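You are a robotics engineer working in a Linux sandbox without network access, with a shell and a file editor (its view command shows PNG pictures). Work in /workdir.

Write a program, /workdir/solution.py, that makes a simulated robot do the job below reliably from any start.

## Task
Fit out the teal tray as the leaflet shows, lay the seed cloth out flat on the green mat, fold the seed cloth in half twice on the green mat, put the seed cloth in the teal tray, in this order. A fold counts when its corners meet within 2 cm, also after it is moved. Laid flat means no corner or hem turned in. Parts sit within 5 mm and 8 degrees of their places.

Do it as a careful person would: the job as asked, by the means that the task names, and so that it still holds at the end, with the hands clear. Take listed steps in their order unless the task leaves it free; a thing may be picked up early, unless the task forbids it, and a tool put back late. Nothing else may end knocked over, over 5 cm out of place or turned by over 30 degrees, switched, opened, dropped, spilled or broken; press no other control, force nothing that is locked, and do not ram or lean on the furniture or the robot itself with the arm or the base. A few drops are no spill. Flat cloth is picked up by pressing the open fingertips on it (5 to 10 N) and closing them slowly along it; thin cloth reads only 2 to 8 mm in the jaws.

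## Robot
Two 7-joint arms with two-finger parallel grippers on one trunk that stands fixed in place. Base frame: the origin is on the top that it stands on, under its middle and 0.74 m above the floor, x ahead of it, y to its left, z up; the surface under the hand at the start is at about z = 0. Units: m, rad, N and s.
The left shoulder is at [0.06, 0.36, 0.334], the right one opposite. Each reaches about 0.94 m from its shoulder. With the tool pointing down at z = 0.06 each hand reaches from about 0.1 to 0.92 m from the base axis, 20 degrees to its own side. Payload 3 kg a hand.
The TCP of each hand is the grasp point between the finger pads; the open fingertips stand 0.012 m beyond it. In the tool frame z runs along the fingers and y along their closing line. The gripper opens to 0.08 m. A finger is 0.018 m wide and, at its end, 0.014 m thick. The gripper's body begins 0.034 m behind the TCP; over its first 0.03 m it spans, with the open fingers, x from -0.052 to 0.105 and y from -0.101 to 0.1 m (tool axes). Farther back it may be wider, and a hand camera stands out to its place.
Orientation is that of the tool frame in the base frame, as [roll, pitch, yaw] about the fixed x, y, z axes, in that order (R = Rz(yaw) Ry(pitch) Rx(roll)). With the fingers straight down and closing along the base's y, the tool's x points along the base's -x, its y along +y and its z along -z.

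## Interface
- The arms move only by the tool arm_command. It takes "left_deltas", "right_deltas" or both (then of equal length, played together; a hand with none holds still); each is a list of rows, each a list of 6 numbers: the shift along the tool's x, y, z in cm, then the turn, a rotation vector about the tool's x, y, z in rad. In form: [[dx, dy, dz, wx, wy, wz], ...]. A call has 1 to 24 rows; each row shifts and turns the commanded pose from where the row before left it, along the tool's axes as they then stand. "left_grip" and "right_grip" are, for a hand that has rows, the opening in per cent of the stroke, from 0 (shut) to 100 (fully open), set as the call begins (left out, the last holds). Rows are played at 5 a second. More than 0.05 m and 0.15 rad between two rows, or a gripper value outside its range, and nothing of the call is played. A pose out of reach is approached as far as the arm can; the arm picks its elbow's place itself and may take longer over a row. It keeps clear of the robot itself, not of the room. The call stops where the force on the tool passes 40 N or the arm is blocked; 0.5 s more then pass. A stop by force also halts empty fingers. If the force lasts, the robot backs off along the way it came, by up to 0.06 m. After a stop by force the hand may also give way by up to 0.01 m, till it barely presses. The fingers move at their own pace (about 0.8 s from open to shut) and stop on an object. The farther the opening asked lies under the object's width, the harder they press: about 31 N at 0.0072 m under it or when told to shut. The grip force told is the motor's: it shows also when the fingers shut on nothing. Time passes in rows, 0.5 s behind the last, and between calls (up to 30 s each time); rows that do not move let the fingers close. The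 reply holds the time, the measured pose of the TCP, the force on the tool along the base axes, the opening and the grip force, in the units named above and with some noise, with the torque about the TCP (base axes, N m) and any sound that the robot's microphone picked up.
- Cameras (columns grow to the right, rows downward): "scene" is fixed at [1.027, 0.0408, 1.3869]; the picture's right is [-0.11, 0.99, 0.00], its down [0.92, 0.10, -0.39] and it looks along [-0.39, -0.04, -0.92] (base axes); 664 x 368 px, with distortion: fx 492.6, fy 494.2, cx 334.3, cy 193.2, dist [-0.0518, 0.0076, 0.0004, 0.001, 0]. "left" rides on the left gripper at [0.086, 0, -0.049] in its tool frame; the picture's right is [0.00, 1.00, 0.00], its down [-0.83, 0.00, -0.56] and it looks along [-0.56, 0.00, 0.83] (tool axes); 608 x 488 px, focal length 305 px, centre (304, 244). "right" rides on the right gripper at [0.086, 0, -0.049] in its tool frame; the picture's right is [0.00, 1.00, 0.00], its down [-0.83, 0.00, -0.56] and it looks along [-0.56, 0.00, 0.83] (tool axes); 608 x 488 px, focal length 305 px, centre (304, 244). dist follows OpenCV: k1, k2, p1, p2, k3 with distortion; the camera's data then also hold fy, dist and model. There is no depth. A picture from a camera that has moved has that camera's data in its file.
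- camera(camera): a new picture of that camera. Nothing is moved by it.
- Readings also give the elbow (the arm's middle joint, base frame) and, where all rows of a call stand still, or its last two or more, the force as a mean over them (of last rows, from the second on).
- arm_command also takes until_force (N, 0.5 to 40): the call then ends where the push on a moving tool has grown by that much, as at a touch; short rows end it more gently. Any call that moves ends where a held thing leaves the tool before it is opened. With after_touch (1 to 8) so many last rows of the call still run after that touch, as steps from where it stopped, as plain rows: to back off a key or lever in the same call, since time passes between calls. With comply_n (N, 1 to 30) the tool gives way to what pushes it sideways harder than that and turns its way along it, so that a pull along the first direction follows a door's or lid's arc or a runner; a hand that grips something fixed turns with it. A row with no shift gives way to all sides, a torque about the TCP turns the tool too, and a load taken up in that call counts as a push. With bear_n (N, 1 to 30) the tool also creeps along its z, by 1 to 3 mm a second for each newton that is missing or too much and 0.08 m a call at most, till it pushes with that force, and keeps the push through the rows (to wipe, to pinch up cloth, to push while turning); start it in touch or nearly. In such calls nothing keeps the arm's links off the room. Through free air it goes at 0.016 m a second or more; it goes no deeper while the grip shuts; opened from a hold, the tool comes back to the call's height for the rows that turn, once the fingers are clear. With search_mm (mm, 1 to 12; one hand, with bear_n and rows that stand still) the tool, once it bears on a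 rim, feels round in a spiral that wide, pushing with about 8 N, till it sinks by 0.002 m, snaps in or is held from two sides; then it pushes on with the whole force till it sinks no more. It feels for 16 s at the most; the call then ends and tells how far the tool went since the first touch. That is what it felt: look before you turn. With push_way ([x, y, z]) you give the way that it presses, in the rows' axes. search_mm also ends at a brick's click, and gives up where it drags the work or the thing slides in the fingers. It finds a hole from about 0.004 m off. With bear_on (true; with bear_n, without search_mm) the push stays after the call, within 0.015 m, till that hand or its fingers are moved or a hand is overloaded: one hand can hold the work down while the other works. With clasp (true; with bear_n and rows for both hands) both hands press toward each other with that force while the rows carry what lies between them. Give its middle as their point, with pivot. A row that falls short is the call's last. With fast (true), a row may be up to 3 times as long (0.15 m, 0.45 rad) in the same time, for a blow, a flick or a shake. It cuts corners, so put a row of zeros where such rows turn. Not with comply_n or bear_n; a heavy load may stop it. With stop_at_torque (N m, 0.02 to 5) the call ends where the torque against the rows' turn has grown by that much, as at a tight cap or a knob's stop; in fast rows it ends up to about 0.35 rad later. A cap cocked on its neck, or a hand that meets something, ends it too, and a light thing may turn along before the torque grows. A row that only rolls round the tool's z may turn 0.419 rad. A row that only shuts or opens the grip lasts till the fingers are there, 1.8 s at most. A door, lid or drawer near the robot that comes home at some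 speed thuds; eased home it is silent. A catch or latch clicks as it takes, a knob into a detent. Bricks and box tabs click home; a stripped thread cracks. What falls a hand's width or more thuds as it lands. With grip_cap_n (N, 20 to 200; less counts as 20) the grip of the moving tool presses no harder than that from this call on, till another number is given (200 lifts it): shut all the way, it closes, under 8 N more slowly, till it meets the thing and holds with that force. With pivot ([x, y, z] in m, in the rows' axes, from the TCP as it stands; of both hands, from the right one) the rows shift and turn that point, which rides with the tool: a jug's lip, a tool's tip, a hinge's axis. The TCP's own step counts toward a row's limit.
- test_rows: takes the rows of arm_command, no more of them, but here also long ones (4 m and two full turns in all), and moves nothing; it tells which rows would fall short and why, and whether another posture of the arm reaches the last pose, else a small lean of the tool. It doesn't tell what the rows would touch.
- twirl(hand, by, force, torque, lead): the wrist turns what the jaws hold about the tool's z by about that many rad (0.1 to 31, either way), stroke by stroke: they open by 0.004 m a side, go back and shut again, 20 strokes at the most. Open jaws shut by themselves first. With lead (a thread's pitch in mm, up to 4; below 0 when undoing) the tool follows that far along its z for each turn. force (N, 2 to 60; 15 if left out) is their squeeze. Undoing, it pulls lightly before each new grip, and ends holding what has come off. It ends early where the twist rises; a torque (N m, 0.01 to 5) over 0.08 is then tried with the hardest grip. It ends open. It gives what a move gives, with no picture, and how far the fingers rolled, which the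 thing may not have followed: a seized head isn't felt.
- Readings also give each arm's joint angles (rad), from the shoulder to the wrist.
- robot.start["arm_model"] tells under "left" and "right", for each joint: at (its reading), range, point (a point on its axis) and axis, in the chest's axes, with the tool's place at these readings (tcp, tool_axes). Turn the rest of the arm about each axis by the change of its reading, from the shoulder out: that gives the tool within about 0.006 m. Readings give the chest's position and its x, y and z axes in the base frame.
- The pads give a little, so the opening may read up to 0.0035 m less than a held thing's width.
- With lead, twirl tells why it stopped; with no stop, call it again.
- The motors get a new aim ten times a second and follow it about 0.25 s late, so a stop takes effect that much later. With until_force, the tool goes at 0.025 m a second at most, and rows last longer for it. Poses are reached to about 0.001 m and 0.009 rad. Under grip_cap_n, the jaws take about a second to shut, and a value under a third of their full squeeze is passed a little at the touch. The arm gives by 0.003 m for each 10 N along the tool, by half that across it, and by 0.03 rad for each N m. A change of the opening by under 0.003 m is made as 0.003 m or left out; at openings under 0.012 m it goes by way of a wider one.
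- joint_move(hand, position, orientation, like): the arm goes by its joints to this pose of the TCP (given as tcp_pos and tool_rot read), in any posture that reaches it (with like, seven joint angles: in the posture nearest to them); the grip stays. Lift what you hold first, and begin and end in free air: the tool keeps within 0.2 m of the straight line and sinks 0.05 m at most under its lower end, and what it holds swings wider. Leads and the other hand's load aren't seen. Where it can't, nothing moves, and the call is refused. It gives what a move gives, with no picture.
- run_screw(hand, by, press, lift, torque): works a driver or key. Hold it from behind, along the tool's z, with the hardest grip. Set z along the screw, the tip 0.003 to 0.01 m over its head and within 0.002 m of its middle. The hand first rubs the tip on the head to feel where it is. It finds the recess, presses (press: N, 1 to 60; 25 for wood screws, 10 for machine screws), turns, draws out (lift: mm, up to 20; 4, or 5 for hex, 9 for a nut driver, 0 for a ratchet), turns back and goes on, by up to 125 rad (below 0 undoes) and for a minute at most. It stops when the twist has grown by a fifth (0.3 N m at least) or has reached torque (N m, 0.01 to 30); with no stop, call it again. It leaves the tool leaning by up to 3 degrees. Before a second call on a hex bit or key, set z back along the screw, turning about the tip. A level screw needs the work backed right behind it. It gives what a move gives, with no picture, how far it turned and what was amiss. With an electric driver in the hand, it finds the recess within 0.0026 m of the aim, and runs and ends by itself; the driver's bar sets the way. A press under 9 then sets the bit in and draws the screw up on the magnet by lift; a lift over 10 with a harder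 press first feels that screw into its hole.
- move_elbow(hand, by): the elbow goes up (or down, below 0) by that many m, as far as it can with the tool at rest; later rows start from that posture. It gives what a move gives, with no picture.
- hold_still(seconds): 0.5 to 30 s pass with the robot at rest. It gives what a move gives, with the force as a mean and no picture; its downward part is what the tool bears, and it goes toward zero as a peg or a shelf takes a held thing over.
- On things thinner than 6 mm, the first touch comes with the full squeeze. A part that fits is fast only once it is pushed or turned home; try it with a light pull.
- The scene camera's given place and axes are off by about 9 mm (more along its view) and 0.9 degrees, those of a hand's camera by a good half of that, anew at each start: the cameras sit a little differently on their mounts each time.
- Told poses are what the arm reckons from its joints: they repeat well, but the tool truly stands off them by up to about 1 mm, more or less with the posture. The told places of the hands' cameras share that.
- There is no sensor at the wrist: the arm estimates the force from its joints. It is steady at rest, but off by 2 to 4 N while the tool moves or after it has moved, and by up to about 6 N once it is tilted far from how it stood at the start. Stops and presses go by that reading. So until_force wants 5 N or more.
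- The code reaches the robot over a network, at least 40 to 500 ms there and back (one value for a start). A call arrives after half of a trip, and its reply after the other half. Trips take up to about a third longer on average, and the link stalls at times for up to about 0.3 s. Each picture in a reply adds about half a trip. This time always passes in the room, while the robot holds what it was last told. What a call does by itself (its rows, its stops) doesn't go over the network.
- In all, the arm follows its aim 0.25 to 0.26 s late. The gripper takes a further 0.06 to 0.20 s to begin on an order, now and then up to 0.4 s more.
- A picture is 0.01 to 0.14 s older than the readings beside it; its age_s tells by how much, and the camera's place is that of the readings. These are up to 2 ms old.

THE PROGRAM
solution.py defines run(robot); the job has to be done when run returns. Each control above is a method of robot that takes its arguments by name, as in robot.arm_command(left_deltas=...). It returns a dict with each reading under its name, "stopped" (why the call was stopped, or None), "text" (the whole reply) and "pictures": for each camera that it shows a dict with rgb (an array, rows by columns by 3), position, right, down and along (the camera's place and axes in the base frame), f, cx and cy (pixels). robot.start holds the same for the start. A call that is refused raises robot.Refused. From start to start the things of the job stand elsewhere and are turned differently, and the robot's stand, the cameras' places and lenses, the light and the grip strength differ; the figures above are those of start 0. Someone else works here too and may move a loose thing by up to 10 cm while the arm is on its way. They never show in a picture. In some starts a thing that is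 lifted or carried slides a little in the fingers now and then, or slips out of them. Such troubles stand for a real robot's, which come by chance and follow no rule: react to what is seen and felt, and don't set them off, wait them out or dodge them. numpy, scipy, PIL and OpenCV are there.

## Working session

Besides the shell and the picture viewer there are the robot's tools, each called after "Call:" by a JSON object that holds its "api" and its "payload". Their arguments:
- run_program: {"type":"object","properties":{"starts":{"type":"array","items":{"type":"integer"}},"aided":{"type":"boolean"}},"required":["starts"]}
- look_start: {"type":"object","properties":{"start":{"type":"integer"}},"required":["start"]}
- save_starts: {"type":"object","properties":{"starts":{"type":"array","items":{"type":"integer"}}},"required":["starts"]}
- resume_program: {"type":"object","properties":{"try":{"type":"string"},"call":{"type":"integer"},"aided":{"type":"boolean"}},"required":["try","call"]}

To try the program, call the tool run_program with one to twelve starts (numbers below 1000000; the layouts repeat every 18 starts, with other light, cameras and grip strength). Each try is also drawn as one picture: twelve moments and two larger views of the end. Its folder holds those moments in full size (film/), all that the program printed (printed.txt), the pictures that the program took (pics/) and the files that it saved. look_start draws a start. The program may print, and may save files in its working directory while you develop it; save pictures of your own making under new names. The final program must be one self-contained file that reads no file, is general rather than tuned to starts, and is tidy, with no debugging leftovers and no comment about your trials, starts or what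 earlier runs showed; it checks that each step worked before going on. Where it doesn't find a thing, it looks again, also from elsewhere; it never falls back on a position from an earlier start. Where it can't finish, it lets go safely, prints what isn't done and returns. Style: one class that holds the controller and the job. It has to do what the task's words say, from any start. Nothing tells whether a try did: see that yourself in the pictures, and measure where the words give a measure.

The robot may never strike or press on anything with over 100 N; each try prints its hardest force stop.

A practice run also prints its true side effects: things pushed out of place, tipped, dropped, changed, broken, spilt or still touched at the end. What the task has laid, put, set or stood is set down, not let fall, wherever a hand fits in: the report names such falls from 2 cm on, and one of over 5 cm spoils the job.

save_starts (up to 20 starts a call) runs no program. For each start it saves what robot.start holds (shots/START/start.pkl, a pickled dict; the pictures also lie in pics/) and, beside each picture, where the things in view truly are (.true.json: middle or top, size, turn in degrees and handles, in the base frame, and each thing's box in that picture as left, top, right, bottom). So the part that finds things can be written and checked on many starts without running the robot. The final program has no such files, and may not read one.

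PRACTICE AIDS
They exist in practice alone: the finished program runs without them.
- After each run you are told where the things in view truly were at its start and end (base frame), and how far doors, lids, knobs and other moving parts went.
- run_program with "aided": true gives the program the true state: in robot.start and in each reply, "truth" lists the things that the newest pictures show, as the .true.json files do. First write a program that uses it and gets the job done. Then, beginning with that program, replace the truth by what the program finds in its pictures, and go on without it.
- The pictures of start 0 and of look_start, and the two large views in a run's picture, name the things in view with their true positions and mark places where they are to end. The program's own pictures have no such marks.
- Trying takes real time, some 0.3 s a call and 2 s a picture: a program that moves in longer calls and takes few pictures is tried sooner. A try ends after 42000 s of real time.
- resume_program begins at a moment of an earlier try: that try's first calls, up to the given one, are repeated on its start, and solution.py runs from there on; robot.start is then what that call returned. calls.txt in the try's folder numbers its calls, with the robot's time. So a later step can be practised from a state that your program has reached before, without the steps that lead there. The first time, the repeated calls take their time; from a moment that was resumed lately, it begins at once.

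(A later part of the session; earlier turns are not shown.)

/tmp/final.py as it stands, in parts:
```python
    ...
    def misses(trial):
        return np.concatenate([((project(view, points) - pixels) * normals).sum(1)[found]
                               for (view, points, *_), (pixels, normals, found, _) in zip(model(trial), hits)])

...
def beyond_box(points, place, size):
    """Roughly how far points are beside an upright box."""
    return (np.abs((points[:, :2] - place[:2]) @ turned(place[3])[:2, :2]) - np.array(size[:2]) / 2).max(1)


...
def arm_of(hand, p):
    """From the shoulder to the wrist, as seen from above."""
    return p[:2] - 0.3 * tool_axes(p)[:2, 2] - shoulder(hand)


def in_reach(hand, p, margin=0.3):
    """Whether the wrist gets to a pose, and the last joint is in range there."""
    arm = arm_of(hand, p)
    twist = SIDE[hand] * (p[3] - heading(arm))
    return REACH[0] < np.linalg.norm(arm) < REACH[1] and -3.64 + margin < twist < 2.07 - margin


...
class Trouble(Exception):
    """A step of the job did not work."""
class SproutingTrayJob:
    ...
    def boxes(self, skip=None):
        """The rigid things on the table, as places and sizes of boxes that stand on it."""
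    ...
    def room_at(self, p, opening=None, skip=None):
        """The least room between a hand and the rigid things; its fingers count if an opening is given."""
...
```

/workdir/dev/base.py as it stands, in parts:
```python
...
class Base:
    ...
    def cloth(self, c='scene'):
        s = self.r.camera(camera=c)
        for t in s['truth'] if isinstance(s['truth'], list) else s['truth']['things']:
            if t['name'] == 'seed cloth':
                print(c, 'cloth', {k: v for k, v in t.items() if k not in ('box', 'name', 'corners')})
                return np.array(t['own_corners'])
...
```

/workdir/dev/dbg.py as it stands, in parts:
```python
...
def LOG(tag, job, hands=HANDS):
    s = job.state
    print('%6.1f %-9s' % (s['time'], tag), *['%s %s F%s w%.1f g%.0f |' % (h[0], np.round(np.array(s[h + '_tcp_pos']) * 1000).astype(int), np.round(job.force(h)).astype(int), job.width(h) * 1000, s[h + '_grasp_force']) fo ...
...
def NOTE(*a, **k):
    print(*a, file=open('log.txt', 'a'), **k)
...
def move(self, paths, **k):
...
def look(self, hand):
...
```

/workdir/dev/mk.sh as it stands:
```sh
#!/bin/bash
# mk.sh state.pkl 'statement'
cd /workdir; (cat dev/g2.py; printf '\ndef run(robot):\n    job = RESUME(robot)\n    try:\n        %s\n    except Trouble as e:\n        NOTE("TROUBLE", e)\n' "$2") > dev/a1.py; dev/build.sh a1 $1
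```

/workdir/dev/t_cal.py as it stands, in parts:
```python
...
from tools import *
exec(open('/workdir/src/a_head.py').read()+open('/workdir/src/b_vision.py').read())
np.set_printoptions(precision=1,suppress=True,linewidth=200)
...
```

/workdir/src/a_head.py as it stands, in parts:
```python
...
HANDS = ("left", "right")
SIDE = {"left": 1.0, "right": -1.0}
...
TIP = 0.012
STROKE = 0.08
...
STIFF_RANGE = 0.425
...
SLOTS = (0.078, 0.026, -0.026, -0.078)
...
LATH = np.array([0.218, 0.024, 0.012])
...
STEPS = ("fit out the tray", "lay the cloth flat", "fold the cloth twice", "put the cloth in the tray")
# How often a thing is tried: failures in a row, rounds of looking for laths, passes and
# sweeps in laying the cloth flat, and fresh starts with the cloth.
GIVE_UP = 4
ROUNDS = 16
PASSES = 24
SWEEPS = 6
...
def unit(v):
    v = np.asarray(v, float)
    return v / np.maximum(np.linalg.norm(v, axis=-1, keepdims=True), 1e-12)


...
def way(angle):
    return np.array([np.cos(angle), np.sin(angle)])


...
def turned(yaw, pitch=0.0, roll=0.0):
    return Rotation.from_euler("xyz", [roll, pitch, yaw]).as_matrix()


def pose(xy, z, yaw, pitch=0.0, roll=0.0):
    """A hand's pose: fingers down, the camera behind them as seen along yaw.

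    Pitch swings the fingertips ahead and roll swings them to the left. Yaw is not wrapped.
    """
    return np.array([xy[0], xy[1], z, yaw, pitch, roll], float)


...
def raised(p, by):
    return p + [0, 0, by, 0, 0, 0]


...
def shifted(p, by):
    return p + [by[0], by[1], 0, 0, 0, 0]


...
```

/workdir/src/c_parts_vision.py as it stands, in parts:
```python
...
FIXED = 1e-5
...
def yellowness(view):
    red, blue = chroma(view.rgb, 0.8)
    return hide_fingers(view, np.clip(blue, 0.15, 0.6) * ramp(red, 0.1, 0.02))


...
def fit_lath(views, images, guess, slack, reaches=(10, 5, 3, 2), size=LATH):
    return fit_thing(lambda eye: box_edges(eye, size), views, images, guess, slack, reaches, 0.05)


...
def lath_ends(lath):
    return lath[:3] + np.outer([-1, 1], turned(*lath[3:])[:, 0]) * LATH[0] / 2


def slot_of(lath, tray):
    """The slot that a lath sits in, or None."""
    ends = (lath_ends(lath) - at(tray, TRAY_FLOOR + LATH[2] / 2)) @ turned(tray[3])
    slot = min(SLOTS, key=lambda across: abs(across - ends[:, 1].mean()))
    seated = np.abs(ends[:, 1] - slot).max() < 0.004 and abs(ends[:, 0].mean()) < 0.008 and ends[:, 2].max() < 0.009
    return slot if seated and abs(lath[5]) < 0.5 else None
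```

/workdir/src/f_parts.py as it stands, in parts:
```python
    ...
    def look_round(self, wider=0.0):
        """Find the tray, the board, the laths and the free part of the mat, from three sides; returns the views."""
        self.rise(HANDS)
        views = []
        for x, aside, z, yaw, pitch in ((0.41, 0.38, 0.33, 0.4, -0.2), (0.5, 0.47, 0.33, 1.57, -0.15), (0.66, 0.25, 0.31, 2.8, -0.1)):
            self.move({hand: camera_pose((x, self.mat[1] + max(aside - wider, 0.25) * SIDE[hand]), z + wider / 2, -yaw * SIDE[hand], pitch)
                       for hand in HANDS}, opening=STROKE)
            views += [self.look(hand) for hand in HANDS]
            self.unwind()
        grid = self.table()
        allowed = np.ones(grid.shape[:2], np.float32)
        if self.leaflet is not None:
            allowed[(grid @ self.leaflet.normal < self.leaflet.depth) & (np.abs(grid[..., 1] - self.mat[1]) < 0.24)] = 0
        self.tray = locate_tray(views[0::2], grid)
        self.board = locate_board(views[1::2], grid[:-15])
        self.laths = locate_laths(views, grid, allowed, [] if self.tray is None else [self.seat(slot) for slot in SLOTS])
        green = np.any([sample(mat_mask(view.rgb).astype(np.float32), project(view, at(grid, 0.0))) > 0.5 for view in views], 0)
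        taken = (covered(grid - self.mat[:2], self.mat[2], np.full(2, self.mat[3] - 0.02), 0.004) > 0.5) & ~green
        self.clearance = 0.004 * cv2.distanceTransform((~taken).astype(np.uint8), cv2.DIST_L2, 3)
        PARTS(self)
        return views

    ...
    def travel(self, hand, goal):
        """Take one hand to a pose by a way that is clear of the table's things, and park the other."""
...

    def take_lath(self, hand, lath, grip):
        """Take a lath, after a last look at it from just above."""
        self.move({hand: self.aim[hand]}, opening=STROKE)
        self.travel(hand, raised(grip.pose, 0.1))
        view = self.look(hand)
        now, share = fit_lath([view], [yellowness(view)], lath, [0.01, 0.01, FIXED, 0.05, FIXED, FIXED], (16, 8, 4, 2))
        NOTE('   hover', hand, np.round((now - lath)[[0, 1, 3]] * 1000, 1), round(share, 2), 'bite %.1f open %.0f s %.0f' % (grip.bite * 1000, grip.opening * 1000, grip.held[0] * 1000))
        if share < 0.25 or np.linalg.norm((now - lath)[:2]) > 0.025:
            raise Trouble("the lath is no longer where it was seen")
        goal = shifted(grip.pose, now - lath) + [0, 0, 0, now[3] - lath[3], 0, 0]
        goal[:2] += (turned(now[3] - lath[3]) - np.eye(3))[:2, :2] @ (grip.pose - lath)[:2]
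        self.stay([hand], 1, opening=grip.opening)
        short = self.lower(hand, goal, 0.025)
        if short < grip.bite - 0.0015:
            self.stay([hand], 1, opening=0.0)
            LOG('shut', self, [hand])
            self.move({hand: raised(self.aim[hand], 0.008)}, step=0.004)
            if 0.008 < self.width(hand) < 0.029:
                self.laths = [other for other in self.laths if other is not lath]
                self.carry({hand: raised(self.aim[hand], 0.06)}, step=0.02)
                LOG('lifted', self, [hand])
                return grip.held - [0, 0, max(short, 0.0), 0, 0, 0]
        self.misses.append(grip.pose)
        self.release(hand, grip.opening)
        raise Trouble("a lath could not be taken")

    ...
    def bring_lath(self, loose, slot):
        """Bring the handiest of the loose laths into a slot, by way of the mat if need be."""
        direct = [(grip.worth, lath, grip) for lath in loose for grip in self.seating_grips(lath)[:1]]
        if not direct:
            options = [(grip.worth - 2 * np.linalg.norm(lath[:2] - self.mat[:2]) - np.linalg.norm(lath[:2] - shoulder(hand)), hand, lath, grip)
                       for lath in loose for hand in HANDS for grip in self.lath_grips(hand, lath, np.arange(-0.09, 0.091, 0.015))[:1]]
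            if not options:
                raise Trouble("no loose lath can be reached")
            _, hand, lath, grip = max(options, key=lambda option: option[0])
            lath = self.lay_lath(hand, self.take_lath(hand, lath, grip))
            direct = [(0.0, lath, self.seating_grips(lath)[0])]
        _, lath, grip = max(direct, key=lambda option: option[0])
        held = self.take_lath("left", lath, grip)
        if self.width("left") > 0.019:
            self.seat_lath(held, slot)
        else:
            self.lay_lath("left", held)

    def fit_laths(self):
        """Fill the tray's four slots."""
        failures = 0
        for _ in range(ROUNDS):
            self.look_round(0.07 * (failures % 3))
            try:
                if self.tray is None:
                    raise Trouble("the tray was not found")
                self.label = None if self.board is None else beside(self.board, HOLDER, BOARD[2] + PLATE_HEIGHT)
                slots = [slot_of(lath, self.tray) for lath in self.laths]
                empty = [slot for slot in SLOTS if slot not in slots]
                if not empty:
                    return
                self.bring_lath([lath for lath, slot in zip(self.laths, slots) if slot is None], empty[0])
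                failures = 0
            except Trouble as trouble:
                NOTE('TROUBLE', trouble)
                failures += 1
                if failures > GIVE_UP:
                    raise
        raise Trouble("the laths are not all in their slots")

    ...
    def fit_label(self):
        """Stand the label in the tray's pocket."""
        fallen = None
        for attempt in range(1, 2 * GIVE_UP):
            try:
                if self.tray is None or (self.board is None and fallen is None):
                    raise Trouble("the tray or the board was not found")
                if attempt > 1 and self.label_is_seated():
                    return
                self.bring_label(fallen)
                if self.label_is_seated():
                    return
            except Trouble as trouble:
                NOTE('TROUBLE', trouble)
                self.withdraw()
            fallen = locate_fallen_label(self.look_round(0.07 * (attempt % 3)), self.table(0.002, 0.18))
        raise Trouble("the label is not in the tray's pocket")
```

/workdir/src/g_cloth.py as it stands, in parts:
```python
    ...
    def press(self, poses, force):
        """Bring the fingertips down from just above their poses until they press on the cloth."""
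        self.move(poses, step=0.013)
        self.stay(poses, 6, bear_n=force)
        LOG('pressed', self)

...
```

```bash
cd /workdir && cp -r src dev/old/src_140 && python3 - <<'E'
def sub(path, old, new):
    s=open(path).read(); assert s.count(old)==1,(path,old,s.count(old)); open(path,'w').write(s.replace(old,new))
F='/workdir/src/f_parts.py'; C='/workdir/src/c_parts_vision.py'; A='/workdir/src/a_head.py'
sub(A,'''# How often a thing is tried: failures in a row, rounds of looking for laths, passes and
# sweeps in laying the cloth flat, and fresh starts with the cloth.
GIVE_UP = 4
ROUNDS = 16
''','''# How often a thing is tried: a single step, one part, rounds of looking for laths, passes
# and sweeps in laying the cloth flat, and fresh starts with the cloth.
GIVE_UP = 4
PART_TRIES = 12
ROUNDS = 40
''')
sub(C,'''def slot_of(lath, tray):''','''def gaps_beside(lath, boxes):
    """The room between a lath and the nearest of some boxes, at points along it; a few fingers' breadth at most."""
    points = np.linspace(*lath_ends(lath), 23)
    return np.min([np.full(len(points), 0.04)] + [beyond_box(points, *box) - LATH[1] / 2 for box in boxes], 0)


def slot_of(lath, tray):''')
sub(F,'''for slot in SLOTS])
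        green =''','''for slot in SLOTS])
        for lath in self.laths:
            if lath[2] < 0.013 and abs(lath[4]) < 0.03 and abs(lath[5]) < 1.0 and gaps_beside(lath, self.boxes(lath)).min() > 0.004:
                lath[:] = pose(lath, LATH[2] / 2 + 0.001, lath[3])
        green =''')
sub(F,'''    def take_lath(self, hand, lath, grip):
        """Take a lath, after a last look at it from just above."""
        self.move({hand: self.aim[hand]}, opening=STROKE)
        self.travel(hand, raised(grip.pose, 0.1))
        view = self.look(hand)
        now, share = fit_lath([view], [yellowness(view)], lath, [0.01, 0.01, FIXED, 0.05, FIXED, FIXED], (16, 8, 4, 2))
        NOTE('   hover', hand, np.round((now - lath)[[0, 1, 3]] * 1000, 1), round(share, 2), 'bite %.1f open %.0f s %.0f' % (grip.bite * 1000, grip.opening * 1000, grip.held[0] * 1000))
        if share < 0.25 or np.linalg.norm((now - lath)[:2]) > 0.025:
            raise Trouble("the lath is no longer where it was seen")
        goal = shifted(grip.pose, now - lath) + [0, 0, 0, now[3] - lath[3], 0, 0]
        goal[:2] += (turned(now[3] - lath[3]) - np.eye(3))[:2, :2] @ (grip.pose - lath)[:2]
        self.stay''','''    def hover(self, hand, lath, p):
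        """Take a last look at a lath, flat or on edge, from just above a pose; returns the pose that goes with where it is now."""
        self.move({hand: self.aim[hand]}, opening=STROKE)
        self.travel(hand, raised(p, 0.1))
        view = self.look(hand)
        fits = [fit_lath([view], [yellowness(view)], [*lath[:5], roll], [0.01, 0.01, FIXED, 0.05, FIXED, FIXED], (16, 8, 4, 2))
                for roll in (lath[5], 0.0, np.pi / 2)]
        now, share = fits[0] if fits[0][1] > 0.5 else max(fits, key=lambda fit: fit[1])
        NOTE('   hover', hand, np.round((now - lath)[[0, 1, 3]] * 1000, 1), np.round([f[1] for f in fits], 2))
        if share < 0.25 or np.linalg.norm((now - lath)[:2]) > 0.025:
            raise Trouble("the lath is no longer where it was seen")
        turn = now[3] - lath[3]
        return pose(now[:2] + turned(turn)[:2, :2] @ (p - lath)[:2], p[2], p[3] + turn, *p[4:])

    def slide_lath(self, lath):
        """Slide a lath away from what crowds it, with the shut fingertips pressed on it; returns whether a hand could do that."""
        walls = [(box, size) for box, size in self.boxes(lath)
                 if size[2] > lath[2] - 0.008 and gaps_beside(lath, [(box, size)]).min() > -LATH[1] / 2]
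        shifts = [by for by in 0.025 * way(lath[3] + np.pi / 4 * np.arange(8)).T if by[0] < 0.005 or lath[0] < self.mat[0] + 0.12]
        gaps = np.array([gaps_beside(shifted(lath, by), walls) for by in shifts])
        by = shifts[np.argmax(gaps.min(1) + gaps.mean(1))]
        options = []
        for hand, turns in product(HANDS, range(-4, 5)):
            p = pose(lath[:2] + 0.004 * unit(by), lath[2] + LATH[2] / 2 + TIP + 0.005, lath[3] + turns * np.pi / 2)
            if all(in_reach(hand, end) and np.linalg.norm(arm_of(hand, end)) > STIFF_RANGE
                   and self.room_at(end, 0.0, lath) > 0.001 and self.room_at(end) > 0.012 for end in (p, shifted(p, by))):
                options.append((abs(p[3] + SIDE[hand] * 0.9) + 8 * abs(np.linalg.norm(arm_of(hand, p)) - 0.6) - turns % 2, hand, p))
        NOTE('   slide', np.round(lath[:3] * 1000), np.round(by * 1000), len(walls), len(options))
        if not options:
            return False
        _, hand, p = min(options, key=lambda option: option[0])
        p = self.hover(hand, lath, p)
        self.move({hand: raised(p, 0.035)}, step=0.02, opening=0.0)
        self.press({hand: raised(p, 0.007)}, 6)
        self.move({hand: shifted(self.aim[hand], by)}, step=0.003, rest=1, bear_n=6)
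        LOG('slid', self, [hand])
        self.move({hand: raised(self.aim[hand], 0.06)}, step=0.02)
        self.misses = []
        return True

    def take_lath(self, hand, lath, grip):
        """Take a lath; returns its place in the hand."""
        goal = self.hover(hand, lath, grip.pose)
        NOTE('   bite %.1f open %.0f s %.0f' % (grip.bite * 1000, grip.opening * 1000, grip.held[0] * 1000))
        self.stay''')
sub(F,'''                self.laths = [other for other in self.laths if other is not lath]
''','''                self.laths, self.misses = [other for other in self.laths if other is not lath], []
''')
sub(F,'''        """Bring the handiest of the loose laths into a slot, by way of the mat if need be."""
''','''        """Bring the handiest of the loose laths into a slot, by way of the mat if need be.

        Where the fingers find no room beside any of them, one is only slid free.
        """
        if len(self.misses) > 1 and any(map(self.slide_lath, sorted(loose, key=lambda lath: np.linalg.norm((lath - self.misses[-1])[:2])))):
            return
''')
sub(F,'''            if not options:
                raise Trouble("no loose lath can be reached")
''','''            if all(grip.bite < 0.0015 for *_, grip in options) and any(map(self.slide_lath, loose)):
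                return
            if not options:
                raise Trouble("no loose lath can be reached")
''')
sub(F,"if failures > GIVE_UP:","if failures == PART_TRIES:")
sub(F,"for attempt in range(1, 2 * GIVE_UP):","for attempt in range(1, PART_TRIES + 1):")
E
dev/mk.sh /tmp/s112a.pkl 'job.fit_laths()'
```

```text
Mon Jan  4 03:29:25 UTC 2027
```

Call:
{"api": "resume_program", "payload": {"try": "140_start112", "call": 139, "aided": true}}

```text
start 112: the program ran to its end; ended at 3802 s after 1996 calls; force stops 0; side effects: none; picture: runs/143_start112/film.png
truly, at the start (base frame, m): teal tray middle [0.522, 0.372, 0.016], turned 94.0 degrees; bamboo lath middle [0.356, -0.233, 0.006], turned 4.0 degrees; bamboo lath middle [0.56, -0.287, 0.022], turned 90.0 degrees; bamboo lath middle [0.56, -0.233, 0.022], turned 90.0 degrees; bamboo lath middle [0.577, -0.146, 0.012], turned 175.0 degrees; white seed label middle [0.391, -0.23, 0.049], turned 90.0 degrees; seed cloth middle [0.447, 0.104, 0.026], its own corners [[0.55, 0.122, 0.013], [0.466, 0.117, 0.001], [0.357, 0.12, 0.001], [0.464, 0.063, 0.04]], 15% lying open; green mat top [0.51, 0.055, 0.0], turned 90.0 degrees; teal tray top [0.528, 0.372, 0.016], turned 94.0 degrees; parts board middle [0.53, -0.26, 0.014], turned 90.0 degrees; leaflet middle [0.176, 0.078, 0.133], turned 85.0 degrees
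truly, at the end (base frame, m): teal tray middle [0.522, 0.372, 0.016], turned 94.0 degrees; bamboo lath middle [0.527, 0.399, 0.03], turned 94.0 degrees; bamboo lath middle [0.659, 0.101, 0.006], turned 0.0 degrees; bamboo lath middle [0.599, 0.387, 0.03], turned 96.0 degrees; bamboo lath middle [0.527, 0.453, 0.016], turned 90.0 degrees; white seed label middle [0.391, -0.23, 0.049], turned 90.0 degrees; seed cloth middle [0.447, 0.104, 0.026], its own corners [[0.55, 0.122, 0.013], [0.466, 0.117, 0.001], [0.357, 0.12, 0.001], [0.464, 0.063, 0.04]], 15% lying open; green mat top [0.51, 0.055, 0.0], turned 90.0 degrees; teal tray top [0.529, 0.372, 0.016], turned 94.0 degrees; parts board middle [0.53, -0.26, 0.014], turned 90.0 degrees
```

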